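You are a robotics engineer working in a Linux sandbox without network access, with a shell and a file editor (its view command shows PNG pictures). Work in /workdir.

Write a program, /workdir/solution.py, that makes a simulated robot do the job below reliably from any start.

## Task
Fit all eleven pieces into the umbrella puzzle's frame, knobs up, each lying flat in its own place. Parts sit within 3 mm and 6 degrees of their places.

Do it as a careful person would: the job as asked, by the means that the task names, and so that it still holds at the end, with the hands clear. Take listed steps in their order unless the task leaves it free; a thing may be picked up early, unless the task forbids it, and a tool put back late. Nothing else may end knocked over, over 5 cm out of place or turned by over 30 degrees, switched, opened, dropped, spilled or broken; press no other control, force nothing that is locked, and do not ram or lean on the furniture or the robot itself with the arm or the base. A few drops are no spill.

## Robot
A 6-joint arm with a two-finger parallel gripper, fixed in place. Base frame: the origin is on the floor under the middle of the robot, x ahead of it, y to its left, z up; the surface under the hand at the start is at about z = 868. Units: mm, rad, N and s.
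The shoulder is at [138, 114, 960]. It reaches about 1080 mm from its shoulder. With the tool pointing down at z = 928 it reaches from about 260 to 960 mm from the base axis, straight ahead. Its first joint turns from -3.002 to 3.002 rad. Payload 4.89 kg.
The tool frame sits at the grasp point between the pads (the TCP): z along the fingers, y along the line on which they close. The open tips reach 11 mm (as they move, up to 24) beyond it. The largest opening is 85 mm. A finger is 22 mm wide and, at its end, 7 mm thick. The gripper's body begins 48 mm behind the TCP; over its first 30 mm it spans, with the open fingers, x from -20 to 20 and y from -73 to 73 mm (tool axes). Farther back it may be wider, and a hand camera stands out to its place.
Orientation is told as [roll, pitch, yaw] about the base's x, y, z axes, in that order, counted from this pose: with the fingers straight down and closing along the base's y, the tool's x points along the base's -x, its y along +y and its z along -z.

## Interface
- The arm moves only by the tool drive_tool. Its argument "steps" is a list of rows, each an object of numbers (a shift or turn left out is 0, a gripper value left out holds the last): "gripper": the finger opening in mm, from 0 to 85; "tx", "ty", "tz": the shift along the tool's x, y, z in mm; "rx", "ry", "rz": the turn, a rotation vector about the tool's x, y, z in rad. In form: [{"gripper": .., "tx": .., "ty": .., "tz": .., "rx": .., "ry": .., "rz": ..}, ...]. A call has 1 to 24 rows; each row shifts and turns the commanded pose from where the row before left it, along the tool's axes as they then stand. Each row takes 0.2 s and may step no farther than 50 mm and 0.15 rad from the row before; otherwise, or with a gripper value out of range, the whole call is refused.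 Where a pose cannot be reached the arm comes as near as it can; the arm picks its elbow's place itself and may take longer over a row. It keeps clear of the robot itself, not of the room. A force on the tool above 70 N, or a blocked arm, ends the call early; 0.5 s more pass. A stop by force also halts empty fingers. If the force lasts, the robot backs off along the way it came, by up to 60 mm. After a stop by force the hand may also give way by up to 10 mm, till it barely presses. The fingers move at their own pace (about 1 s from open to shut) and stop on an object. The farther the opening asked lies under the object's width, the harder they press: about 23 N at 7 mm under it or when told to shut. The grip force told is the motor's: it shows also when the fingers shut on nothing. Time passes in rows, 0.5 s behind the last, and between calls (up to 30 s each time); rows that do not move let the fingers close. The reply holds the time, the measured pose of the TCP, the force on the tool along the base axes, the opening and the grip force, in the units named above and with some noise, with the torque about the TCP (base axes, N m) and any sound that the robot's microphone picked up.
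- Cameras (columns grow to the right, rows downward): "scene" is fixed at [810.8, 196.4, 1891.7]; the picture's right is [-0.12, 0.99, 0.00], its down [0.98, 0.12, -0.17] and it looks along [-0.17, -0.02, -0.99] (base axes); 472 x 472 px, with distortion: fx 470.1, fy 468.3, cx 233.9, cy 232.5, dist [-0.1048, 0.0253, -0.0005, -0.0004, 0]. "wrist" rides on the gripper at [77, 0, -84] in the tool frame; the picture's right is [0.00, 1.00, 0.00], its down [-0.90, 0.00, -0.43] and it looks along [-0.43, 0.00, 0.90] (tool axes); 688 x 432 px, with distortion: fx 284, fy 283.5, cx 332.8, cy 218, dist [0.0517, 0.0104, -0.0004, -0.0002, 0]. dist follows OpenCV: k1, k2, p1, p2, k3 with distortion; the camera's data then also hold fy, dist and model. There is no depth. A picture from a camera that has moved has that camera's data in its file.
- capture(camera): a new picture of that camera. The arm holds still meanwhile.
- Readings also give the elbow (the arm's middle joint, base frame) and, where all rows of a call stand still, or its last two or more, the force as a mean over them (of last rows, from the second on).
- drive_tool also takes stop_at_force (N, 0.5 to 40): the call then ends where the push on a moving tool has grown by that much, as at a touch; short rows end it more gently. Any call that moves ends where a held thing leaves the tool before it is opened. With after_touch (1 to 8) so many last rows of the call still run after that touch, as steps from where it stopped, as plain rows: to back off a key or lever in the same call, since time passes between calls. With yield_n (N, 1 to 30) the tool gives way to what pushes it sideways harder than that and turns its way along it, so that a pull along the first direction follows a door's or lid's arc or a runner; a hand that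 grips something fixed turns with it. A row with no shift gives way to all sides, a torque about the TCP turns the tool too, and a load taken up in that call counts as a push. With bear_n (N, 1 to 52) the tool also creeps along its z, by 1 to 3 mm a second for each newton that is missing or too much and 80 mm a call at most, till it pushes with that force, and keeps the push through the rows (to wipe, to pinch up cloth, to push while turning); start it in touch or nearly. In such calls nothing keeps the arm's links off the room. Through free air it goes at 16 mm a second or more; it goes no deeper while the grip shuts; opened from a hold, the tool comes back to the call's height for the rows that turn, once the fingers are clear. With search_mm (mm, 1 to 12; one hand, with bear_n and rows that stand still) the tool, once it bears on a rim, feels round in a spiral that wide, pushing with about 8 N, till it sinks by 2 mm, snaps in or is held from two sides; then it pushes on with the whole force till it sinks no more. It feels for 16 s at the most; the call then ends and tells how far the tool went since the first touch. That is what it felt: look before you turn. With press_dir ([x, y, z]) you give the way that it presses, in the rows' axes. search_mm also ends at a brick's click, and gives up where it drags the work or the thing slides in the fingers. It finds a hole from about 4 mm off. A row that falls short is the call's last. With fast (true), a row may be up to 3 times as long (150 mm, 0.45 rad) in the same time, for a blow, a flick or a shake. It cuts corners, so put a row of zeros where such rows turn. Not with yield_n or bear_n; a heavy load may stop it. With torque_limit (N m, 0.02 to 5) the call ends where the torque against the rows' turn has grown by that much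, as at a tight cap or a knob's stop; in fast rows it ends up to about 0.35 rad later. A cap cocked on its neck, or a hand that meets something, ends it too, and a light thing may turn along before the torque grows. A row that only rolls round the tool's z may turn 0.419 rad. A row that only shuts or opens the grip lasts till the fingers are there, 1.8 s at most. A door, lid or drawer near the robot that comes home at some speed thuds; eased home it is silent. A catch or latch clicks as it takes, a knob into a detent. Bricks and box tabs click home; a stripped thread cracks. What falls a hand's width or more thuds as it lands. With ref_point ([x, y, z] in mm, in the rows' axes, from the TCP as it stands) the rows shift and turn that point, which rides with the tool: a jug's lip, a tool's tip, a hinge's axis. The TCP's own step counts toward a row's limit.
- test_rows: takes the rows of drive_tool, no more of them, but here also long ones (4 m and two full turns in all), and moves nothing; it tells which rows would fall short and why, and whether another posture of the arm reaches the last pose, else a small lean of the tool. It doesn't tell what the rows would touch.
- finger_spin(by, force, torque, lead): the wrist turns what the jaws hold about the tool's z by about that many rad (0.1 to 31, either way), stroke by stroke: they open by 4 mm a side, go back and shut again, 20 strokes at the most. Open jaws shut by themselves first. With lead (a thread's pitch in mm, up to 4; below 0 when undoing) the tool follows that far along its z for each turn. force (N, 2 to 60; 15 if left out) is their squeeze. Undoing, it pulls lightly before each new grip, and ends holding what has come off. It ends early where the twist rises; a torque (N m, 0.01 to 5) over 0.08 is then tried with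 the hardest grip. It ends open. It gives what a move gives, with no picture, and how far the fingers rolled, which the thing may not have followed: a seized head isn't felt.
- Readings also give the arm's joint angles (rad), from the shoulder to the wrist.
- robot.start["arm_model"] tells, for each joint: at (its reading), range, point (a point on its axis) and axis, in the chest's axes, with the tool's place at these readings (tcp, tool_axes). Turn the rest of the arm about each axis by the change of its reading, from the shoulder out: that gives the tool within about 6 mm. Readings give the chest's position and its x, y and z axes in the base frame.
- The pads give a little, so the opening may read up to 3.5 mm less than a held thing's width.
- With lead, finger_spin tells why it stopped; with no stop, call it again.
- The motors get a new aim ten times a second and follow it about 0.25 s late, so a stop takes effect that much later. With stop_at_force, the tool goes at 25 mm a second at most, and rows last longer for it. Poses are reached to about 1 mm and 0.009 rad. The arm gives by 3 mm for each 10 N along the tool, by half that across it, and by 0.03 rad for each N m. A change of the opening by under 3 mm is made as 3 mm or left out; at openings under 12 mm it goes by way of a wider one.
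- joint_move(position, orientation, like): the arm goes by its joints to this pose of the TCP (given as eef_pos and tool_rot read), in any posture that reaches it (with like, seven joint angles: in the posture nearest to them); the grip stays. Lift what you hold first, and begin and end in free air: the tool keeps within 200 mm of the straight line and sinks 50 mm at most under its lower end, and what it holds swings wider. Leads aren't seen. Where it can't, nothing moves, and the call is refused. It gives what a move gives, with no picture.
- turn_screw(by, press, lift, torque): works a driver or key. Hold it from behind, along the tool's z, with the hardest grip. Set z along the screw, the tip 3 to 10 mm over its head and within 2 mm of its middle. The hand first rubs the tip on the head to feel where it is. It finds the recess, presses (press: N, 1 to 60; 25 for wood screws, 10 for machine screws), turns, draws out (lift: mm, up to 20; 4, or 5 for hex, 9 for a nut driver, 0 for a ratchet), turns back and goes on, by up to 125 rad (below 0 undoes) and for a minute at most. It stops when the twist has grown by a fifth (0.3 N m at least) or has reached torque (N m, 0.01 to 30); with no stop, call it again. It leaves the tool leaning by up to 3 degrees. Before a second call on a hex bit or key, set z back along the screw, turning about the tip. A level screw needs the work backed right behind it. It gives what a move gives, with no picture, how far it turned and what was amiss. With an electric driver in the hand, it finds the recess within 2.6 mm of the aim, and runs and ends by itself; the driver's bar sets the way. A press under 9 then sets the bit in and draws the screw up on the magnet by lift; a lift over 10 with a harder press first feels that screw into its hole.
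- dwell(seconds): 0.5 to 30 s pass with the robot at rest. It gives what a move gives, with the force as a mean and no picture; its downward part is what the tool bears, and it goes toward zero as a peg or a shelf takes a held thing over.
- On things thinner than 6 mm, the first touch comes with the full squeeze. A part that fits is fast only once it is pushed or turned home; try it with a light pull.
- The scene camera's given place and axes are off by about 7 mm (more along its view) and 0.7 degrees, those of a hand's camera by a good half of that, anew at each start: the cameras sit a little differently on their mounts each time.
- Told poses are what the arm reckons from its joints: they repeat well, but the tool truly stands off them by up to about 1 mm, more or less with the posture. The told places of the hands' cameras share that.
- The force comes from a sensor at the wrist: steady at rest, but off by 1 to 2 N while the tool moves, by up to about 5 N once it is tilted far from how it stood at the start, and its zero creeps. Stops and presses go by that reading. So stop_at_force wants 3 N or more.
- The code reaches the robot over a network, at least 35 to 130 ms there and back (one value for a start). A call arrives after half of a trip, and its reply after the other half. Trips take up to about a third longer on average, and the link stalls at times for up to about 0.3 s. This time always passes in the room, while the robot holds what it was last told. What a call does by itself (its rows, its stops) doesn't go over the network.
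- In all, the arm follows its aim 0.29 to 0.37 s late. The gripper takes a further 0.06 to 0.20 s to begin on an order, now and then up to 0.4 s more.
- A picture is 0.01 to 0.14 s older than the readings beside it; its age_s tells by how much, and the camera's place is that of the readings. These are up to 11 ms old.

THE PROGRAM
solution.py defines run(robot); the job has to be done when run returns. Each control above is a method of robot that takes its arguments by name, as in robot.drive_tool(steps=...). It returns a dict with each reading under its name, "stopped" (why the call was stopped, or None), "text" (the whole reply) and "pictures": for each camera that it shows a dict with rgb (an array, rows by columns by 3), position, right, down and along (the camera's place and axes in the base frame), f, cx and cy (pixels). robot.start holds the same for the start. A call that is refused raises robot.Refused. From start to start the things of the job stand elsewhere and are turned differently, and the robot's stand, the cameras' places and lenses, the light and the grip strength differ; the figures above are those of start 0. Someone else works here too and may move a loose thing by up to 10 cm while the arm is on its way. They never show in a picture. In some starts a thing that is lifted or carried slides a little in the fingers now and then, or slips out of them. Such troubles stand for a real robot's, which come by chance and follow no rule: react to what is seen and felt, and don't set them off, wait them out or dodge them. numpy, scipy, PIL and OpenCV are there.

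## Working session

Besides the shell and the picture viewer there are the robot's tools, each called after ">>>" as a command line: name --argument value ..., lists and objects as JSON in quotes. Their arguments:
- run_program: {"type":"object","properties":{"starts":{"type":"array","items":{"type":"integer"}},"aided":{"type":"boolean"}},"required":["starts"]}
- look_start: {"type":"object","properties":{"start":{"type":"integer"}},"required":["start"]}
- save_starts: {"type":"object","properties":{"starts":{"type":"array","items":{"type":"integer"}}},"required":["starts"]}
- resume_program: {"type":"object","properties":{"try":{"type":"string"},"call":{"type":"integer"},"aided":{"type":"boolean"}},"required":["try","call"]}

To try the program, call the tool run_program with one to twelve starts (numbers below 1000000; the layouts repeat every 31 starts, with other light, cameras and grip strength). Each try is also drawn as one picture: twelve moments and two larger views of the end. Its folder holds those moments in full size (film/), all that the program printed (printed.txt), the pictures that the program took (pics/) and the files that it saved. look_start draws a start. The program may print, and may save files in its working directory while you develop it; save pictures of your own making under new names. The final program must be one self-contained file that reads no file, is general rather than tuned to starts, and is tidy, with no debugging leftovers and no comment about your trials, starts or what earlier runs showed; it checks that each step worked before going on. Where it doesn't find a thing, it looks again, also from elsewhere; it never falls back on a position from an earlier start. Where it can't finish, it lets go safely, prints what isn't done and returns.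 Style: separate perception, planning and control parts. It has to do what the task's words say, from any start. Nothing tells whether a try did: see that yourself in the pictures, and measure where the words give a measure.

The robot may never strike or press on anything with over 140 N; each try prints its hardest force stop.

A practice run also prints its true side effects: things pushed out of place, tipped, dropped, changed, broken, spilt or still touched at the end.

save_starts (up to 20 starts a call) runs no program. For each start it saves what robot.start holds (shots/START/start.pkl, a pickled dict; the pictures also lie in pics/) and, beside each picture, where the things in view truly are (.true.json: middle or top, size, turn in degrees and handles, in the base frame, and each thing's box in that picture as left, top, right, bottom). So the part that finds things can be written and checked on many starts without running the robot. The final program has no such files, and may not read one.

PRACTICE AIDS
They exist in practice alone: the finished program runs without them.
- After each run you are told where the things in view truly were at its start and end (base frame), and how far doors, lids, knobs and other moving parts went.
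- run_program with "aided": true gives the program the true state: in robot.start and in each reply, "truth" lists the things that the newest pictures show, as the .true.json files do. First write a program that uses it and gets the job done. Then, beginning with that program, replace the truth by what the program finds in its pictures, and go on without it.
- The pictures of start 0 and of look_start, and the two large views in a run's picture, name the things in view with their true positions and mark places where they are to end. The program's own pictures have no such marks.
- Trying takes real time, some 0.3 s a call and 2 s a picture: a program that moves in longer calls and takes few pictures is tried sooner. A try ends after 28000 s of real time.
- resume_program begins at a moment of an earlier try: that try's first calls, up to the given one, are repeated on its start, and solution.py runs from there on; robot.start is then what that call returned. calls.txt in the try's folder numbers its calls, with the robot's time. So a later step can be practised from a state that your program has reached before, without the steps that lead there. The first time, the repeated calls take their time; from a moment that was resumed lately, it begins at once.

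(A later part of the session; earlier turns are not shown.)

```bash
cd /workdir/dev && cat b_see.py
```

```text
# ================================================================== perception

Fit = namedtuple("Fit", "pose support seen")   # shares of the outline: on an edge, in view
Edges = namedtuple("Edges", "pixels normals weights visible")

NO_FIT = Fit(None, 0.0, 0.0)
GAMMA = 2.2
ON_A_PLANE = (20, 20, 0.3, 0.003, 0.003, 0.5)  # how far a fit may stray: shifts, turns
IN_PLACE = (2, 2, 0.05, 0.001, 0.001, 0.1)
ANY_HEIGHT = (4, 4, 1.5, 0.001, 0.001, 0.1)
ANY_WAY = (20, 20, 10, 0.15, 0.15, 0.5)


def merit_of(fit):
    return fit.support * min(1.0, fit.seen / 0.6)


def finger_blocks(opening):
    """Convex blocks, as corner points in the tool's axes, that cover the fingers' image."""
    gap = opening / 2
    back = float(np.interp(opening, [12, 24, 40, 60, 85], [0, 0.1, 1.7, 5.2, 12.7]))
    blocks = [[(-0.4, 6.4, 20), (-0.4, 6.4, -14)],          # inner side, outer side, z
              [(2, 9.6, 10.8), (2, 11.8, 6), (1.5, 11.8, -15), (1.5, 14, -20)],
              [(1.5, 30, -19.5), (1.5, 36, -26), (1.5, 62, -62)],
              [(-gap, 50, -50), (-gap, 50, -70)]]
    return [np.array([(x, side * (gap + y), z - back) for inner, outer, z in block
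                      for x in (-11, 11) for y in (inner, outer)])
            for side in (-1, 1) for block in blocks]


def chroma(rgb):
    logs = np.log(np.maximum(rgb, 0) + 8.0)
    return np.stack([logs[..., 0] - logs[..., 1], logs[..., 2] - logs[..., 1]], -1)


def camera_pose(picture):
    pose = shift(*picture["position"])
    axes = np.array([picture["right"], picture["down"], picture["along"]], float).T
    pose[:3, :3] = Rotation.from_matrix(axes).as_matrix()
    return pose


class View:
    """A picture, its camera, the table's chroma in it, and a mask of what the fingers leave
    free."""

    def __init__(self, picture, mount=np.eye(4), tool=None, opening=None, wood=None):
        self.image = cv2.GaussianBlur(np.asarray(picture["rgb"], np.float32), (0, 0), 0.6)
        self.told = camera_pose(picture)
        self.focal = np.array([picture["f"], picture.get("fy", picture["f"])], float)
        self.centre = np.array([picture["cx"], picture["cy"]], float)
        self.dist = np.asarray(picture.get("dist", np.zeros(5)), float)
        self.tool, self.opening, self.wood = tool, opening, wood
        self.remount(mount)

    def remount(self, mount):
        """Take account of how the camera sits off its told place."""
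        self.pose = self.told @ mount
        self.free = np.zeros(self.image.shape[:2], np.uint8)
        self.free[2:-2, 2:-2] = 1
        if self.tool is not None:
            for block in finger_blocks(self.opening):
                self.cover(self.free, put(self.tool, block))

    def pin(self, seen, known):
        """Move the camera so that a thing seen at one pose falls on its known one."""
        self.pose = known @ np.linalg.inv(seen) @ self.pose

    def project(self, points, pose=None):
        pose = self.pose if pose is None else pose
        local = (points - pose[:3, 3]) @ pose[:3, :3]
        depth = np.maximum(local[..., 2], 0.25 * np.hypot(local[..., 0], local[..., 1]) + 1e-6)
        x, y = local[..., 0] / depth, local[..., 1] / depth
        k1, k2, p1, p2, k3 = self.dist
        r2 = x * x + y * y
        near = np.minimum(r2, 2.5)
        gain = 1 + near * (k1 + near * (k2 + near * k3))
        bent = np.stack([x * gain + 2 * p1 * x * y + p2 * (r2 + 2 * x * x),
                         y * gain + 2 * p2 * x * y + p1 * (r2 + 2 * y * y)], -1)
        return bent * self.focal + self.centre

    def cover(self, mask, points, convex=True):
        """Blank out in a mask what a body with these corners hides."""
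        pixels = np.round(self.project(points)).astype(np.int32)
        pixels = cv2.convexHull(pixels) if convex else pixels
        cv2.fillPoly(mask, [pixels], 0)
        cv2.polylines(mask, [pixels], True, 0, 2)

    def without(self, knobs=(), bodies=()):
        """The free mask less the knobs at some poses and some (piece, pose) bodies."""
        mask = self.free.copy()
        ring = circle(KNOB_RADIUS)
        for pose in knobs:
            self.cover(mask, np.vstack([put(pose, 0.8 * ring), put(pose, ring, KNOB_HEIGHT)]))
        for piece, pose in bodies:
            for z in (0, -THICKNESS / 2, -THICKNESS):
                self.cover(mask, put(pose, piece.outline, z), convex=False)
        return mask

    def colours(self, pixels):
        grid = np.float32(pixels).reshape(len(pixels), -1, 2)
        found = cv2.remap(self.image, grid, None, cv2.INTER_CUBIC, None, cv2.BORDER_REPLICATE)
        return found.reshape(pixels.shape[:-1] + (3,))

    def tints(self, rgb):
        """How colours differ from the table's. The far scene camera shows paints paler."""
        return (chroma(rgb) - self.wood) * (1.2 if self.tool is None else 1.0)

    def shows(self, pixels, mask=None):
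        grid = np.float32(pixels).reshape(len(pixels), -1, 2)
        found = cv2.remap(self.free if mask is None else mask, grid, None, cv2.INTER_NEAREST)
        return found.reshape(pixels.shape[:-1]) > 0


class Chart:
    """A view redrawn to scale on a square of a level plane: columns along x, rows along y."""

    def __init__(self, view, middle, half, z, step, mask=None):
        ticks = np.arange(-half, half + step / 2, step)
        self.view, self.z, self.step = view, z, step
        self.xy = np.stack(np.meshgrid(ticks + middle[0], ticks + middle[1]), -1)
        pixels = view.project(put(np.eye(4), self.xy, z))
        self.image, self.valid = view.colours(pixels), view.shows(pixels, mask)

    def edge_field(self, blur):
        """Edges as complex numbers: their sharpness (0 to 1) at twice their normals' angle."""
        logs = np.log(np.maximum(self.image, 0) + 20)
        slope = cv2.Sobel(logs, cv2.CV_32F, 1, 0) + 1j * cv2.Sobel(logs, cv2.CV_32F, 0, 1)
        field = (slope ** 2).mean(2) * ndimage.binary_erosion(self.valid, iterations=2)
        return ndimage.gaussian_filter(field / (np.abs(field) + 0.25 ** 2), blur)

    def edge_match(self, field, points, normals, yaw):
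        """How well an outline, turned by yaw, lies on edges with its middle at each cell."""
        rotation = turn(z=yaw)[:2, :2]
        cells = np.round(points @ rotation.T / self.step).astype(int)
        size = np.abs(cells).max()
        kernel = np.zeros((2 * size + 1, 2 * size + 1), complex)
        doubled = (normals @ rotation.T @ (1, 1j)) ** 2 / len(points)
        np.add.at(kernel, (cells[:, 1] + size, cells[:, 0] + size), doubled)
        return correlate(field.real, kernel.real) + correlate(field.imag, kernel.imag)

    def peak(self, score):
        cell = np.unravel_index(np.argmax(score), score.shape)
        return float(score[cell]), *self.xy[cell]


def correlate(image, kernel):
    return cv2.filter2D(np.float32(image), -1, np.float32(kernel),
                        borderType=cv2.BORDER_CONSTANT)


class EdgeModel:
    """The light across an edge: a face, perhaps a dark seam, and what lies beyond, blurred."""
    TICKS = np.arange(-5, 5.1, 2 / 3)
    PLACES = np.arange(-3.5, 1.6, 0.25)
    SEAMS = (0, 0.25, 0.5, 0.8, 1.2, 1.7, 2.3, 3, 4, 5)
    BLURS = (0.7, 0.8, 0.9, 1.0, 1.15, 1.35)

    def __init__(self):
        blur, place, seam, tick = np.meshgrid(self.BLURS, self.PLACES, self.SEAMS, self.TICKS,
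                                              indexing="ij")
        self.taper = np.exp(-0.5 * (self.TICKS[:, None] / 4) ** 2)
        parts = special.ndtr(np.stack([(place - tick) / blur, (tick - place - seam) / blur], -1))
        self.bases = np.float32(np.moveaxis(np.linalg.qr(parts * self.taper)[0], (3, 4), (0, 1)))

    def face_ends(self, view, pixels, across):
        """How far beyond some pixels near an edge the face ends."""
        light = np.maximum(view.colours(pixels[:, None] + self.TICKS[:, None] * across[:, None]), 1)
        light = (light / light.mean((1, 2), keepdims=True)) ** GAMMA
        light = np.float32(light * self.taper)
        explained = np.square(np.tensordot(light, self.bases, (1, 0))).sum((1, 2)).max(3)
        misfit = np.square(light).sum((1, 2))[:, None, None] - explained + 1e-3
        misfit = misfit[:, np.argmin(np.log(misfit.min(2)).sum(0))]      # at the likeliest blur
        likely = (misfit.min(1, keepdims=True) / misfit) ** 6
        return likely @ self.PLACES / likely.sum(1)


EDGE_MODEL = EdgeModel()


def find_edges(view, points, normals, pose, reach, mask, face=None):
    """Seek the edge of a face within reach (pixels) of each point of its outline. The face
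    has the given colour, or, with none given, is brighter than what lies beside it."""
    pixels = view.project(put(pose, points))
    along = unit(view.project(put(pose, points + normals[:, ::-1] * (-0.1, 0.1))) - pixels)
    across = along[:, ::-1] * (-1, 1)
    step, margin = 0.5, 4
    ticks = np.arange(-reach - margin * step, reach + (margin + 0.5) * step, step)
    profile = np.maximum(view.colours(pixels[:, None] + ticks[:, None] * across[:, None]), 0)
    level = profile.mean((1, 2), keepdims=True) + 1
    light = level * (profile / level) ** GAMMA / GAMMA
    slope = ndimage.gaussian_filter1d(light, 0.9, axis=1, order=1, mode="nearest") / step
    inside = profile[:, :-2 * margin]
    if face is None:
        strength, likeness = np.maximum(-slope.mean(2), 0), 1.0
    else:
        strength = np.sqrt((slope ** 2).mean(2))
        spread = 0.1 + 0.2 * np.linalg.norm(chroma(face))
        likeness = np.exp(-((chroma(inside) - chroma(face)) ** 2).sum(2) / (2 * spread ** 2)
                          - 2 * np.log((inside.mean(2) + 8) / (face.mean() + 8)) ** 2)
    before, here, after = (strength[:, margin + d:len(ticks) - margin + d] for d in (-1, 0, 1))
    contrast = here / (inside.mean(2) + 25)
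    merit = (here > before) * (here >= after) * likeness * contrast ** 2 / (contrast ** 2 + 0.002)
    ticks = ticks[margin:-margin]
    best = np.arange(len(points)), np.argmax(merit * np.exp(-0.25 * (ticks / reach) ** 2), 1)
    visible = view.shows(pixels + 1.5 * across, mask) & view.shows(pixels - 1.5 * across, mask)
    found = visible & (merit[best] > 0.12)
    pixels = pixels + ticks[best[1], None] * across
    if reach < 3 and found.any():
        beyond = EDGE_MODEL.face_ends(view, pixels[found], across[found])
        pixels[found] += beyond[:, None] * across[found]
    return Edges(pixels, across, found * merit[best], visible)


def edge_errors(view, points, pose, edges, camera=None):
    return ((view.project(put(pose, points), camera) - edges.pixels) * edges.normals).sum(1)


def robust_solve(errors, weights, values, spread, scale, rounds=3):
    """Gauss-Newton steps on pixel errors, with values expected within spread of zero."""
    probes = np.diag(np.minimum(np.asarray(spread, float) * 1e-2, 1e-3))
    prior = 1 / np.asarray(spread, float) ** 2
    for _ in range(rounds):
        now = errors(values)
        slopes = np.stack([(errors(values + p) - now) / p.sum() for p in probes], 1)
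        weighted = slopes.T * (2 * weights / (1 + (now / scale) ** 2) ** 2)
        values = values - np.linalg.solve(weighted @ slopes + np.diag(prior),
                                          weighted @ now + prior * values)
    return values


def fit_outline(sights, points, normals, guess, spread, reaches, trust=1.0):
    """Draw an outline on to the edges in some (view, mask, face chroma) sights, seeking them
    ever nearer by."""
    def errors(v):
        return np.concatenate([edge_errors(view, points, guess @ nudge(v), found)
                               for (view, _, _), found in zip(sights, edges)])

    values = np.zeros(6)
    for reach in reaches:
        edges = [find_edges(view, points, normals, guess @ nudge(values), reach, mask, face)
                 for view, mask, face in sights]
        weights = np.concatenate([found.weights * trust for found in edges])
        values = robust_solve(errors, weights, values, spread, 0.6 * reach)
    good = (weights > 0) & (np.abs(errors(values)) < 0.9)
    visible = np.concatenate([found.visible for found in edges])
    return Fit(guess @ nudge(values), good.sum() / max(visible.sum(), 1), visible.mean())


def fit_frame(view, guess, reaches=(5, 2.5, 2), seated=(), loose=(), spread=ON_A_PLANE):
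    """The frame's pose, with some pieces in it and some (piece, pose) pairs above it."""
    knobs = [guess @ piece.seat for piece in seated] + [pose for _, pose in loose]
    trust = np.where(np.isin(FRAME_OWNER, [PIECES.index(p) for p in seated]), 0.1, 1.0)
    return fit_outline([(view, view.without(knobs, loose), None)], FRAME_POINTS, FRAME_NORMALS,
                       guess, spread, reaches, trust)


def find_frame(view, middle, half, z, seated=(), loose=()):
    """Search a square for the frame, turned any way."""
    chart = Chart(view, middle, half, z, 3.0)
    field = chart.edge_field(1.0)
    peaks = sorted((*chart.peak(chart.edge_match(field, FRAME_POINTS, FRAME_NORMALS, yaw)), yaw)
                   for yaw in np.radians(np.arange(0, 360, 3)))
    fits = [fit_frame(view, flat(x, y, z, yaw), (6, 3, 2), seated, loose,
                      (20, 20, 4, 0.01, 0.01, 0.5)) for _, x, y, yaw in peaks[-5:]]
    return max(fits, key=lambda fit: fit.support * min(fit.seen, 0.4))


def calibrate(views, guesses, frame):
    """From views of the frame all round: how the hand camera sits, the frame's pose, and the
    error left in pixels. The arm may stand a little off its told pose in each view."""
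    spread = np.r_[4, 4, 4, 0.01, 0.01, 0.01, 30, 30, 3, 0.2,
                   np.tile(np.repeat((0.4, 0.0008), 3), len(views))]
    values = np.zeros(len(spread))

    def frame_at(v):
        return frame @ flat(*v[6:10])

    def errors(v):
        return np.concatenate([
            edge_errors(view, FRAME_POINTS, frame_at(v), found, view.told @ nudge(v[:6] + own))
            for view, found, own in zip(views, edges, v[10:].reshape(-1, 6))])

    edges = [find_edges(view, FRAME_POINTS, FRAME_NORMALS, guess, 2, view.free)
             for view, guess in zip(views, guesses)]
    weights = 8 * np.concatenate([found.weights for found in edges])
    for scale in (100, 5, 1):
        values = robust_solve(errors, weights, values, spread, scale)
    return nudge(values[:6]), frame_at(values), np.median(np.abs(errors(values)[weights > 0]))


def table_chroma(views, frame):
    """The chroma of the table round the frame, against which tints are judged."""
    ring = np.vstack([trace(rectangle(*np.add(FRAME_HALF, gap)), 5)[0] for gap in (30, 50, 70)])
    samples = []
    for view in views:
        pixels = view.project(put(frame, ring, -FRAME_HEIGHT))
        samples.append(chroma(view.colours(pixels))[view.shows(pixels)])
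    return np.median(np.vstack(samples), 0)


def wood_match(rgb, wood):
    """From 0 to 1: how like the table's wood some colours are."""
    return np.exp(-((chroma(rgb) - wood) ** 2).sum(-1) / (2 * 0.12 ** 2))


def tint_match(piece, tints):
    """From 0 to 1: how like the piece's paint some tints are."""
    pale, deep = piece.tints
    depth = np.clip((tints - pale) @ (deep - pale) / np.sum((deep - pale) ** 2), 0, 1)
    nearest = pale + depth[..., None] * (deep - pale)
    leeway = 0.05 + 0.22 * np.linalg.norm(nearest, axis=-1)
    return np.clip(1.6 * (1 - np.linalg.norm(tints - nearest, axis=-1) / leeway), 0, 1)


def fit_piece(views, piece, guess, reaches=(4, 2.5, 2), spread=ON_A_PLANE, knobs=()):
    """A piece's pose near a guess, with other knobs in the way; no support where its paint
    does not show there."""
    sights = []
    for view in views:
        mask = view.without([guess, *knobs])
        pixels = view.project(put(guess, piece.face))
        colours = view.colours(pixels)[view.shows(pixels, mask)]
        painted = tint_match(piece, view.tints(colours)) > 0.2
        if painted.sum() < max(3, 0.25 * len(colours)):
            return Fit(guess, 0.0, 0.0)
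        sights.append((view, mask, np.median(colours[painted], 0)))
    return fit_outline(sights, piece.points, piece.normals, guess, spread, reaches)


def stencil(piece, yaw, step):
    """A kernel that adds up a turned piece's face and takes off a band round it."""
    fine = 4
    size = int((piece.radius + 8) / step)
    canvas = np.zeros(((2 * size + 1) * fine,) * 2, np.uint8)
    middle = len(canvas) // 2
    corners = np.int32(np.round(put(turn(z=yaw), piece.outline)[:, :2] * fine / step + middle))
    face = cv2.fillPoly(canvas.copy(), [corners], 1)
    band = cv2.polylines(canvas, [corners], True, 1, int(10 * fine / step)) > face
    cv2.circle(face, (middle, middle), int(KNOB_RADIUS * fine / step), 0, -1)
    kernel = face / face.sum() - band / band.sum()
    return cv2.resize(kernel, (2 * size + 1,) * 2, interpolation=cv2.INTER_AREA) * fine ** 2


def sightings(charts, piece, count, any_yaw=False):
    """Yield the likeliest poses of a piece on charts of one square, by paint and shape."""
    chart = charts[0]
    paint = np.mean([tint_match(piece, c.view.tints(c.image)) * c.valid for c in charts], 0)
    if paint.sum() * chart.step ** 2 < 30:
        return
    yaws = np.radians(np.arange(0, 360, 10))
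    scores = np.stack([correlate(paint, stencil(piece, yaw, chart.step)) for yaw in yaws])
    near, turns = (int(45 / chart.step), 18) if any_yaw else (int(8 / chart.step), 2)
    for _ in range(count):
        k, row, column = np.unravel_index(np.argmax(scores), scores.shape)
        if scores[k, row, column] < 0.2:
            return
        scores[np.arange(k - turns, k + turns + 1) % len(yaws),
               max(row - near, 0):row + near + 1, max(column - near, 0):column + near + 1] = 0
        yield flat(*chart.xy[row, column], chart.z, yaws[k])


def find_piece(view, chart, piece):
    """The best fit of a piece that lies knob up anywhere in a chart's plane."""
    best = NO_FIT
    for guess in sightings([chart], piece, 8):
        fit = fit_piece([view], piece, guess, (5, 3))
        fit = fit_piece([view], piece, levelled(fit.pose, chart.z), (2.5, 2))
        best = max(best, fit, key=merit_of)
        if merit_of(best) > 0.93:
            break
    return best


def locate_piece(views, piece, near, table_z, knobs):
    """From two views, the best fit of a piece near a pose, at any height and maybe tilted."""
    def guesses():
        yield near
        for height in np.arange(THICKNESS, 32, 5):
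            charts = [Chart(view, near[:2, 3], 75, table_z + height, 1.5) for view in views]
            yield from sightings(charts, piece, 3)

    best = NO_FIT
    for guess in guesses():
        fit = fit_piece(views, piece, guess, (5, 3), ANY_WAY, knobs)
        fit = fit_piece(views, piece, fit.pose, (2.5, 2), ANY_WAY, knobs)
        best = max(best, fit, key=merit_of)
        if merit_of(best) > 0.88:
            break
    return best


def find_box(views, middle, table_z):
    """The fit of the box's rim, sought round a place."""
    points, normals = trace(rectangle(*BOX_RIM), 4.0)
    top = table_z + BOX_HEIGHT
    charts = [Chart(view, middle, 520, top, 4.0) for view in views]
    field = sum(chart.edge_field(1.0) for chart in charts)
    field = field - ndimage.gaussian_filter(field, 6)
    peaks = sorted((*charts[0].peak(charts[0].edge_match(field, points, normals, yaw)), yaw)
                   for yaw in np.radians(np.arange(0, 180, 1.5)))
    sights = [(view, view.free, None) for view in views]
    return max((fit_outline(sights, points, -normals, flat(x, y, top, yaw),
                            (20, 20, 5, 0.01, 0.01, 0.1), (5, 3, 3))
                for _, x, y, yaw in peaks[-5:]), key=merit_of)


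def find_table_edge(view, frame):
    """Where the table's wood ends along a straight line behind the frame: a pose on that line
    whose x axis points off the table."""
    wood = table_chroma([view], frame)
    out, along = np.meshgrid(np.arange(90.0, 700, 3), np.arange(-300.0, 301, 6))
    options = []
    for yaw in np.arctan2(frame[1, 3], frame[0, 3]) + np.radians(np.arange(-70, 71)):
        axes = flat(frame[0, 3], frame[1, 3], frame[2, 3] - FRAME_HEIGHT, yaw)
        pixels = view.project(put(axes, np.stack([out, along], -1)))
        wooden = wood_match(view.colours(pixels), wood)
        drop = ((wooden[:, :-6] - wooden[:, 6:]) * view.shows(pixels)[:, 6:]).mean(0)
        drop = ndimage.gaussian_filter1d(drop, 1.5)
        options.append((drop.max(), axes @ shift(out[0, np.argmax(drop) + 3])))
    return max(options, key=lambda option: option[0])[1]


def lies_in_seat(piece, pose):
    """Whether a pose, in the frame's axes, is that of a piece lying flat in its own place."""
    return (apart(pose, piece.seat) < 2 and abs(yaw_of(pose)) < 0.09
            and np.abs(put(pose, piece.outline)[:, 2]).max() < 2)


def settled(piece, pose, table_z):
    """A measured pose, made exactly level where it is that of a piece flat on the table."""
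    level = levelled(pose, table_z + THICKNESS)
    return level if np.abs(put(pose, piece.outline)[:, 2] - level[2, 3]).max() < 2 else pose
```

```bash
cd /workdir/dev && cat c_plan.py d_ctl.py
```

```text
# ================================================================== planning
#
# The hand is planned in stances (x, y, z, heading, lean): the place of the point between the
# pads that meets the knob, a turn about the vertical, and a lean about the level line on which
# the fingers close. A lean above zero brings the hand camera over the fingertips.

GRIP_DEPTH = 17.0               # from the TCP to the point that meets the knob
TIP_DEPTH = 24.2                # from the TCP to the ends of the nearly shut fingers
FINGER_HALF_WIDTH = 11.0
WIDE, NARROW = 26.0, 18.0       # openings: round a loose knob, and among others
CAMERA_PLACE = np.array([77.0, 0.0, -84.0])
PLUMB_LEAN = 0.27               # at this lean the camera sees straight down past the fingers
BEST_LEAN = 0.42
REGRIP_COST = 0.5
CARRY_HEIGHT = 66.0             # of a stance over the table: a held piece clears all knobs
MAST = (-60.0, -150.0)          # the camera mast on the robot's stand
HAND_BALLS = np.array([         # x, y, z and radius of balls that cover hand and camera
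    (0, -22, -10, 20), (0, 22, -10, 20), (0, -42, -45, 28), (0, 42, -45, 28), (0, 0, -75, 45),
    (0, 0, -115, 45), (0, 0, -155, 45), (0, 0, -200, 45), (0, 0, -260, 50),
    (82, 0, -92, 28), (-45, 0, -105, 28)], float)
POSTURES = np.array(list(itertools.product(np.radians(np.arange(-180, 180, 5)),
                                           np.arange(-0.42, 0.78, 0.07))))


class Setback(Exception):
    """A step did not work out."""


def wrap(angle):
    return (angle + np.pi) % (2 * np.pi) - np.pi


def tool_at(stances):
    stances = np.asarray(stances, float)
    heading, lean = stances[..., 3], stances[..., 4]
    y = np.stack([-np.sin(heading), np.cos(heading), 0 * heading], -1)
    z = -np.stack([np.cos(heading) * np.sin(lean), np.sin(heading) * np.sin(lean),
                   np.cos(lean)], -1)
    tools = np.zeros(stances.shape[:-1] + (4, 4))
    tools[..., :3, :] = np.stack([np.cross(y, z), y, z, stances[..., :3] - GRIP_DEPTH * z], -1)
    tools[..., 3, 3] = 1
    return tools


def stance_of(tool):
    heading = np.arctan2(-tool[0, 1], tool[1, 1])
    lean = np.arctan2(-tool[:2, 2] @ (np.cos(heading), np.sin(heading)), -tool[2, 2])
    return np.r_[put(tool, (0, 0, GRIP_DEPTH)), heading, lean]


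def at_height(stances, z):
    stances = np.array(stances, float)
    stances[..., 2] = z
    return stances


def grip_stance(pose, heading, lean):
    """The stance that holds a knob with the fingertips just clear of its piece; heading and
    lean count from the piece's own."""
    height = 2.5 + (TIP_DEPTH - GRIP_DEPTH) * np.cos(lean) + FINGER_HALF_WIDTH * abs(np.sin(lean))
    point = pose[:3, 3] + np.multiply.outer(height, pose[:3, 2])
    heading = heading + yaw_of(pose)
    lean = lean + np.arctan2(pose[:2, 2] @ (np.cos(heading), np.sin(heading)), pose[2, 2])
    return np.concatenate([point, np.stack([heading, lean], -1)], -1)


def squeezed(hold):
    """A piece's pose in the tool's axes once the pads have drawn its knob in between them."""
    hold = turn(*np.cross(hold[:3, 2], hold[:3, 2] * (1, 0, 1))) @ shift(z=-GRIP_DEPTH) @ hold
    return shift(0, -hold[1, 3], GRIP_DEPTH) @ hold


def finger_gap(points, opening):
    """The distance of points, given in the tool's axes, from the fingers."""
    x, y, z = np.abs(points[..., 0]), np.abs(points[..., 1]) - opening / 2, points[..., 2]
    thickness = np.interp(TIP_DEPTH - z, [0, 8, 36, 60], [8, 15, 16, 34])
    sides = np.stack([x - FINGER_HALF_WIDTH, np.maximum(-y, y - thickness), z - TIP_DEPTH], -1)
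    return np.linalg.norm(np.maximum(sides, 0), axis=-1)


def in_tool_axes(tools, points):
    return np.einsum("npi,nij->npj", points[None] - tools[:, None, :3, 3], tools[:, :3, :3])


def clutter_of(frame, knobs):
    """Balls (x, y, z, radius) that stand for the frame's edge and the knobs at some poses."""
    edge = put(frame, trace(rectangle(*FRAME_HALF), 5.0)[0], -2.0)
    axes = [put(pose, (0, 0, z)) for pose in knobs for z in (4, 10, 15, 17.5)]
    return np.c_[np.vstack([edge, *axes]), [2.0] * len(edge) + [KNOB_RADIUS] * len(axes)]


def clutter_gap(stances, clutter, opening):
    """For each stance, the least distance between the fingers and the clutter."""
    points = in_tool_axes(tool_at(stances), clutter[:, :3])
    return (finger_gap(points, opening) - clutter[:, 3]).min(1)


def blindness(piece, headings, leans):
    """For each grasp, how poorly the outline that the fingers leave in sight fixes a piece."""
    local = in_tool_axes(tool_at(grip_stance(np.eye(4), headings, leans)),
                         put(np.eye(4), piece.points))
    seen = np.all([finger_gap(local + share * (CAMERA_PLACE - local), 2 * KNOB_RADIUS) > 1.5
                   for share in np.arange(0.04, 0.5, 0.04)], 0)
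    (x, y), (nx, ny) = piece.points.T, piece.normals.T
    slopes = np.stack([nx, ny, (x * ny - y * nx) / piece.radius], 1)
    information = np.einsum("np,pi,pj->nij", seen, slopes, slopes) + 0.05 * np.eye(3)
    return np.sqrt(np.trace(np.linalg.inv(information), axis1=1, axis2=2))


class Arm:
    """The arm's measures, and its elbow-up posture for poses of the tool."""

    def __init__(self, start):
        model = start["arm_model"]
        point, axis = np.array(model["point"]), np.array(model["axis"])
        self.foot = np.array(start["chest position"]) + point[0]
        self.upper = np.linalg.norm(np.cross(point[3] - point[1], axis[1]))
        self.fore = np.linalg.norm(np.cross(point[4] - point[3], axis[1]))
        self.fore_aside, self.wrist_aside = (point[4:6] - point[0]) @ axis[1]
        self.link = abs((point[6] - point[5]) @ axis[5])
        self.hand = (np.array(model["tcp"]) - point[5]) @ axis[6]
        self.roll_limit = min(np.abs(model["range"][6]))

    def posture(self, tools):
        """The joints' places from elbow to hand, the hand's roll, and the slack (in mm or
        hundredths of a rad) that is left to the nearest limit."""
        x, z = tools[:, :3, 0], tools[:, :3, 2]
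        wrist = tools[:, :3, 3] - self.hand * z - self.foot
        radius = np.maximum(np.hypot(wrist[:, 0], wrist[:, 1]), abs(self.wrist_aside))
        pan = np.arctan2(wrist[:, 1], wrist[:, 0]) - np.arcsin(self.wrist_aside / radius)
        ahead = np.stack([np.cos(pan), np.sin(pan), 0 * pan], 1)
        aside = np.cross((0, 0, 1), ahead)
        link = unit(np.cross(z, aside))
        knuckle = wrist - self.link * link
        out, up = (knuckle * ahead).sum(1), knuckle[:, 2]
        span = np.hypot(out, up)
        spread = (self.upper ** 2 + span ** 2 - self.fore ** 2) / (2 * self.upper * span)
        rise = np.arctan2(up, out) + np.arccos(np.clip(spread, -1, 1))
        elbow = (self.upper * (np.cos(rise)[:, None] * ahead + np.outer(np.sin(rise), (0, 0, 1)))
                 + self.fore_aside * aside)
        roll = np.arctan2(-(x * np.cross(z, link)).sum(1), -(x * link).sum(1))
        chain = self.foot + np.stack(
            [elbow, knuckle + (self.fore_aside - self.wrist_aside) * aside, knuckle, wrist], 1)
        forearm = np.linspace(chain[:, 0, :2], chain[:, 1, :2], 9)
        slack = np.min([self.upper + self.fore - 5 - span, out - 190,
                        np.linalg.norm(forearm - MAST, axis=2).min(0) - 80,
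                        100 * (self.roll_limit - 0.04 - np.abs(roll)),
                        100 * (0.88 - np.abs((z * aside).sum(1)))], 0)
        return chain, roll, slack


class Planner:
    """Chooses stances and routes that the arm reaches clear of wall, box and table."""

    def __init__(self, arm, back):
        self.arm = arm
        self.back = back            # on the table's back edge, x towards the wall
        self.box = None             # until it is found, the box may stand anywhere

    @property
    def table_z(self):
        return self.back[2, 3]

    @property
    def carry_z(self):
        return self.table_z + CARRY_HEIGHT

    def box_gap(self, points):
        above = points[..., 2] - self.table_z - BOX_HEIGHT
        if self.box is None:
            return above
        beside = np.abs(put(np.linalg.inv(self.box), points)[..., :2]) - BOX_FLAPS
        return np.hypot(np.linalg.norm(np.maximum(beside, 0), axis=-1), np.maximum(above, 0))

    def on_table(self, points):
        depth = -put(np.linalg.inv(self.back), points)[..., 0]
        return (depth > 8) & (depth < TABLE_DEPTH) & (self.box_gap(points) > 0)

    def check(self, stances):
        """For each stance the margin, below zero where it is ruled out, and the hand's roll."""
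        tools = tool_at(stances)
        chain, roll, slack = self.arm.posture(tools)
        hand = np.einsum("nij,bj->nbi", tools[:, :3, :3], HAND_BALLS[:, :3]) + tools[:, None, :3, 3]
        links = [chain[:, k] + share * (chain[:, k + 1] - chain[:, k]) for k, shares in
                 enumerate([(0.6, 0.7, 0.8, 0.9), (-0.15, 0.2, 0.5, 0.8), (-0.2, 0.2, 0.6, 1)])
                 for share in shares]
        balls = np.concatenate([hand, np.stack(links, 1)], 1)
        radii = np.r_[HAND_BALLS[:, 3], [46] * len(links)]
        wall = -put(np.linalg.inv(self.back), balls)[..., 0]
        room = (np.minimum(wall, self.box_gap(balls)) - radii).min(1) - 8
        over_table = (balls[:, 2:, 2] - radii[2:]).min(1) - self.table_z - 12
        return np.min([slack, room, 3 * over_table], 0), roll

    def strain(self, stances):
        """A cost for working at stances and rising from them; endless where that cannot be."""
        low, roll = self.check(stances)
        high, high_roll = self.check(at_height(stances, np.maximum(stances[:, 2], self.carry_z)))
        margin = np.where(np.abs(roll - high_roll) < 1, np.minimum(low, high), -1)
        return np.where(margin > 2, 1.5 * np.exp(-np.maximum(margin, 0) / 8), np.inf)

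    def grip_cost(self, pose, clutter):
        """For each of the postures, the cost of gripping so a piece that lies at a pose."""
        stances = grip_stance(pose, *POSTURES.T)
        gap = clutter_gap(stances, clutter, NARROW)
        askew = tool_at(stances)[:, :3, 1] @ pose[:3, 2]
        return (self.strain(stances) + np.where(gap > 0.8, 1.5 * np.exp(-gap / 2), np.inf)
                + 60 * askew ** 2)

    def seat_cost(self, piece, seat, clutter):
        """For each of the postures, the cost of holding a piece so at its seat."""
        headings, leans = POSTURES.T
        return (self.grip_cost(seat, clutter) + blindness(piece, headings, leans)
                + 4 * (leans - BEST_LEAN) ** 2)

    def transfer(self, piece, pose, seat, clutter, spots):
        """The grasp for a piece; and, if it lies aslant or no one grasp serves well both there
        and at its seat, a pose at one of the spots where it is to be gripped afresh."""
        first, last = self.grip_cost(pose, clutter), self.seat_cost(piece, seat, clutter)
        aslant = tilt_of(pose) > 0.05
        options = [((first + last).min() + 10 * aslant, np.argmin(first + last), None)]
        if options[0][0] > first.min() + last.min() + REGRIP_COST:
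            first = first + (POSTURES[:, 1] - BEST_LEAN) ** 2
            for rest, bother in self.rests(pose, spots[:3]):
                there = self.grip_cost(rest, clutter)
                cost = (first + there).min() + (there + last).min() + bother + REGRIP_COST
                options.append((cost, np.argmin(first + there), rest))
        cost, best, rest = min(options, key=lambda option: option[0])
        if not np.isfinite(cost):
            raise Setback("no grasp reaches it")
        return POSTURES[best], rest

    def free_spots(self, piece, frame, taken, ground):
        """Places with room for a piece, the handiest first, amid points known to be table."""
        depth, along = np.meshgrid(np.arange(90, TABLE_DEPTH - piece.radius - 15, 20),
                                   np.arange(-320, 321, 20))
        spots = put(self.back, np.stack([-depth.ravel(), along.ravel()], 1), THICKNESS)
        spots = spots[Delaunay(ground).find_simplex(spots[:, :2]) >= 0]
        beside = np.abs(put(np.linalg.inv(frame), spots)[:, :2]) - FRAME_HALF
        gaps = [np.linalg.norm(np.maximum(beside, 0), axis=1), self.box_gap(spots) - 30]
        gaps += [cKDTree(put(pose, other.points)).query(spots)[0] for other, pose in taken]
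        gap = np.min(gaps, 0) - piece.radius
        reach = np.linalg.norm(spots[:, :2] - self.arm.foot[:2], axis=1)
        cost = (np.maximum(np.abs(reach - 620) - 80, 0) + np.maximum(280 - gaps[1], 0)
                + 0.5 * gaps[0] + 6 * np.maximum(25 - gap, 0))
        return [spots[k] for k in np.argsort(cost) if gap[k] > 4]

    @staticmethod
    def rests(pose, spots):
        """Poses at some spots to which a piece may be taken from a pose, each with a cost."""
        return [(flat(*spot, yaw_of(pose) + swing), 0.01 * rank + 0.05 * abs(swing))
                for rank, spot in enumerate(spots)
                for swing in np.radians(np.arange(-180, 180, 20))]

    def rest_for(self, tool, hold, spots):
        """A pose at one of the spots where a piece, held as it is, can be put down."""
        rests = self.rests(tool @ hold, spots[:40])
        if rests:
            stances = np.array([stance_of(rest @ np.linalg.inv(hold)) for rest, _ in rests])
            cost = self.strain(stances) + [bother for _, bother in rests]
            if np.isfinite(cost.min()):
                return rests[np.argmin(cost)][0]
        raise Setback("there is no room to put it down")

    def viewpoint(self, start, target, distance, heading=None, lean=PLUMB_LEAN, unlike=None):
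        """A stance, near the given heading and lean, that shows a target clear of the fingers;
        if so asked, from another direction than the camera pose unlike."""
        heading, firmness = (start[3], 0.0) if heading is None else (heading, 0.6)
        swings, leans, asides = np.array(list(itertools.product(
            np.radians(np.arange(-180, 180, 10)), np.arange(-0.5, 1.0, 0.07),
            (0,) if unlike is None else (-0.6, 0, 0.6)))).T
        stances = np.c_[np.zeros((len(leans), 3)), heading + swings, leans]
        tools = tool_at(stances)
        rays = unit(tools[:, :3, :3] @ (-np.sin(PLUMB_LEAN), 0, np.cos(PLUMB_LEAN))
                    + tools[:, :3, 1] * asides[:, None])
        stances[:, :3] = target - distance * rays - tools[:, :3] @ np.r_[CAMERA_PLACE, 1]
        stances[:, 2] = np.maximum(stances[:, 2], self.carry_z)
        rolls = self.arm.posture(tool_at(np.vstack([start, stances])))[1]
        cost = (self.strain(stances) + firmness * np.abs(swings) + np.abs(leans - lean)
                + 0.15 * np.abs(rolls[1:] - rolls[0]))
        if unlike is not None:
            parallax = np.linalg.norm(rays - unit(target - unlike[:3, 3]), axis=1)
            cost += 4 * np.maximum(0.5 - parallax, 0)
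        if not np.isfinite(cost.min()):
            raise Setback("no stance shows that place")
        return stances[np.argmin(cost)]

    def route(self, start, goal):
        """Closely spaced stances from one stance to another, by way of a third if need be."""
        least = min(self.check(np.array([start, goal]))[0].min() - 1, 0)
        for corners in self.route_options(start, goal):
            path = np.vstack([np.linspace(a, b, 2 + int(max(
                np.linalg.norm((b - a)[:3]) / 32, np.linalg.norm((b - a)[3:]) / 0.13)))[1:]
                for a, b in zip(corners, corners[1:])])
            margin, roll = self.check(np.vstack([start, path]))
            if margin.min() >= least and np.abs(np.diff(roll)).max() < 1:
                return path
        raise Setback("no clear route")

    def route_options(self, start, goal):
        swing = wrap(goal[3] - start[3])
        goals = [np.r_[goal[:3], start[3] + way, goal[4]]
                 for way in (swing, swing - np.copysign(2 * np.pi, swing))]
        yield from ([start, end] for end in goals)
        middle = (start + goal)[:2] / 2
        bearing = np.arctan2(*(middle - self.arm.foot[:2])[::-1])
        hubs = [self.arm.foot[:2] + reach * np.array([np.cos(angle), np.sin(angle)])
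                for reach in (480, 560, 640, 720, 800)
                for angle in bearing + np.arange(-0.6, 0.61, 0.15)]
        hubs.sort(key=lambda xy: np.linalg.norm(xy - start[:2]) + np.linalg.norm(xy - goal[:2]))
        top = max(start[2], goal[2])
        for z, hub, end in itertools.product((top, self.carry_z + 120, self.carry_z + 260),
                                             hubs, goals):
            yield [start, np.r_[hub, z, (start[3:] + end[3:]) / 2], end]
            leans = (start[4], end[4]) if z == top else (PLUMB_LEAN, PLUMB_LEAN)
            yield [start, np.r_[hub, z, start[3], leans[0]], np.r_[hub, z, end[3], leans[1]], end]


class Berth:
    """The room for a piece in its pocket, given the poses of the pieces that lie there already.
    Poses are in the frame's axes; middle is the one with the most play."""

    def __init__(self, piece, neighbours):
        sides, normals = [], []
        for index, other in enumerate(PIECES):
            if other.pocket == piece.pocket:
                sides.append(FRAME_POINTS[FRAME_OWNER == index])
                normals.append(FRAME_NORMALS[FRAME_OWNER == index])
                if other is not piece:
                    pose = neighbours.get(other, other.seat)
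                    spare = 0 if other in neighbours else 0.15
                    sides.append(put(pose, other.points + spare * other.normals)[:, :2])
                    normals.append(other.normals @ pose[:2, :2].T)
        sides, normals = np.vstack(sides), np.vstack(normals)
        nearest = cKDTree(sides).query(piece.points + piece.seat[:2, 3])[1]
        facing = (normals[nearest] * piece.normals).sum(1) < -0.98
        self.sides = sides[nearest[facing]]
        self.points, self.normals = piece.points[facing], piece.normals[facing]

        def pose_at(v):
            return piece.seat @ flat(v[0], v[1], 0, v[2] / piece.radius)

        self.middle = pose_at(optimize.minimize(
            lambda v: np.logaddexp.reduce(-self.gaps(pose_at(v)) / 0.08), np.zeros(3)).x)
        self.play = self.clearance(self.middle)

    def gaps(self, pose, z=0.0):
        return ((self.sides - put(pose, self.points, z)[:, :2]) * self.normals).sum(1)

    def clearance(self, pose):
        """The least gap to the sides for a piece that sinks straight down from a pose."""
        return min(self.gaps(pose, z).min() for z in (0, -THICKNESS)) - 4 * tilt_of(pose)


def work_order(frame, foot):
    """Shared pockets first, each from its far end, so that the hand leans over empty seats."""
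    order = []
    for _, group in itertools.groupby(PIECES, lambda piece: piece.pocket):
        group = list(group)
        first, last = (apart(frame @ piece.seat, shift(*foot)) for piece in (group[0], group[-1]))
        order += group if first > last else group[::-1]
    return order
# ================================================================== control

ROWS_PER_CALL = 24
ROW_KEYS = ("tx", "ty", "tz", "rx", "ry", "rz")
LEAST_TURN = np.radians(0.5)    # the arm moves by whole millimetres and by this angle


class Hand:
    """Moves the arm and keeps its newest readings."""

    def __init__(self, robot):
        self.robot = robot
        self.reading = robot.start
        self.mount = np.eye(4)      # of the camera, from its told place
        self.bias = np.zeros(3)     # of the readings, against the camera's told places
        self.wood = None            # the table's chroma in the camera
        self.pairs = []             # poses of tool and camera, as told together

    @property
    def tool(self):
        roll, pitch, yaw = self.reading["tool_rot"]
        return (shift(*self.bias + self.reading["eef_pos"]) @ turn(z=yaw) @ turn(y=pitch)
                @ turn(x=roll) @ turn(y=np.pi))

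    @property
    def stance(self):
        return stance_of(self.tool)

    @property
    def opening(self):
        return self.reading["grip_width"]

    def look(self):
        picture = self.robot.capture(camera="wrist")["pictures"]["wrist"]
        told = camera_pose(picture)
        self.pairs.append((shift(*-self.bias) @ self.tool, told))
        self.bias, camera = reconcile(self.pairs)
        return View(picture, self.mount, told @ np.linalg.inv(camera), self.opening, self.wood)

    def send(self, rows, **options):
        try:
            self.reading = self.robot.drive_tool(steps=rows, **options)
        except self.robot.Refused as refusal:
            raise Setback(f"a move was refused: {refusal}") from refusal
        if "left the tool" in (self.reading["stopped"] or ""):
            raise Setback("it has slipped out of the fingers")
        return not self.reading["stopped"]

    def grip(self, opening):
        self.send([{"gripper": opening}, {"tx": 0.0}])

    def follow(self, tools, settle=0, **options):
        """Go through poses of the tool; False if the arm was stopped on the way."""
        rows, reached = [], self.tool
        for tool in tools:
            step = offset(reached, tool)
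            step[:3] = step[:3].round(1)
            reached = reached @ nudge(step)
            rows.append(dict(zip(ROW_KEYS, step.tolist())))
        rows += [{"tx": 0.0}] * settle
        return all(self.send(rows[k:k + ROWS_PER_CALL], **options)
                   for k in range(0, len(rows), ROWS_PER_CALL))

    def slide(self, goal, step=25.0, settle=0, **options):
        """Go straight to a pose of the tool; False if the arm was stopped on the way."""
        start = self.tool
        way = offset(start, goal)
        count = 1 + int(max(np.linalg.norm(way[:3]) / step, np.linalg.norm(way[3:]) / 0.1))
        return self.follow([start @ nudge(way * (k + 1) / count) for k in range(count)],
                           settle, **options)

    def lower(self, goal):
        """Go to a pose of the tool near other things, ready to stop at a touch."""
        if not self.slide(goal, 3.5, 1, stop_at_force=5.0):
            raise Setback("the hand met something on its way down")

    def feel_down(self, distance):
        """Sink slowly; True if something was touched."""
        return not self.slide(shift(z=-distance) @ self.tool, 0.6, stop_at_force=3.0)

    def rise(self, z):
        short = z - self.stance[2]
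        if short > 2:
            heights = [h for h in (3, 8, *range(20, int(short), 25)) if h < short] + [short]
            if not self.follow([shift(z=h) @ self.tool for h in heights], 1):
                raise Setback("the hand could not rise")

    def trim(self, pose, goal, merit):
        """Bring a held thing from a pose nearer to a goal, by the small step that most raises
        its merit; False if none does. Slight tilts make up the fractions of a millimetre."""
        axes = flat(*self.tool[:3, 3], self.stance[3])
        here, there = np.linalg.inv(axes) @ pose, np.linalg.inv(axes) @ goal
        needed = Rotation.from_matrix(there[:3, :3] @ here[:3, :3].T).as_rotvec()
        steps = []
        for more in itertools.product((-1, 0, 1), repeat=3):
            turned = turn(*LEAST_TURN * (np.round(needed / LEAST_TURN) + more))
            steps.append(shift(*np.round((there - turned @ here)[:3, 3])) @ turned)
        step = max(steps, key=lambda option: merit(axes @ option @ here))
        if merit(axes @ step @ here) < merit(pose) + 0.06:
            return False
        if not self.slide(axes @ step @ np.linalg.inv(axes) @ self.tool, settle=1):
            raise Setback("the hand was stopped while lining up")
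        return True


def reconcile(pairs):
    """From (tool, camera) poses: the level shift that makes the tool's agree with the camera's,
    and the camera's pose on the tool."""
    tools, cameras = np.array(pairs).swapaxes(0, 1)
    slopes = np.concatenate([tools[:, :3, :3], np.tile(np.eye(3), (len(tools), 1, 1))], 2)
    slopes = np.vstack([*slopes, np.diag([0, 0, 0, 0.2, 0.2, 20])])
    gaps = np.r_[(cameras - tools)[:, :3, 3].ravel(), np.zeros(6)]
    found = np.linalg.lstsq(slopes, gaps, rcond=None)[0]
    turned = Rotation.from_matrix((np.linalg.inv(tools) @ cameras)[:, :3, :3]).mean()
    return found[3:], nudge(np.r_[found[:3], turned.as_rotvec()])
```

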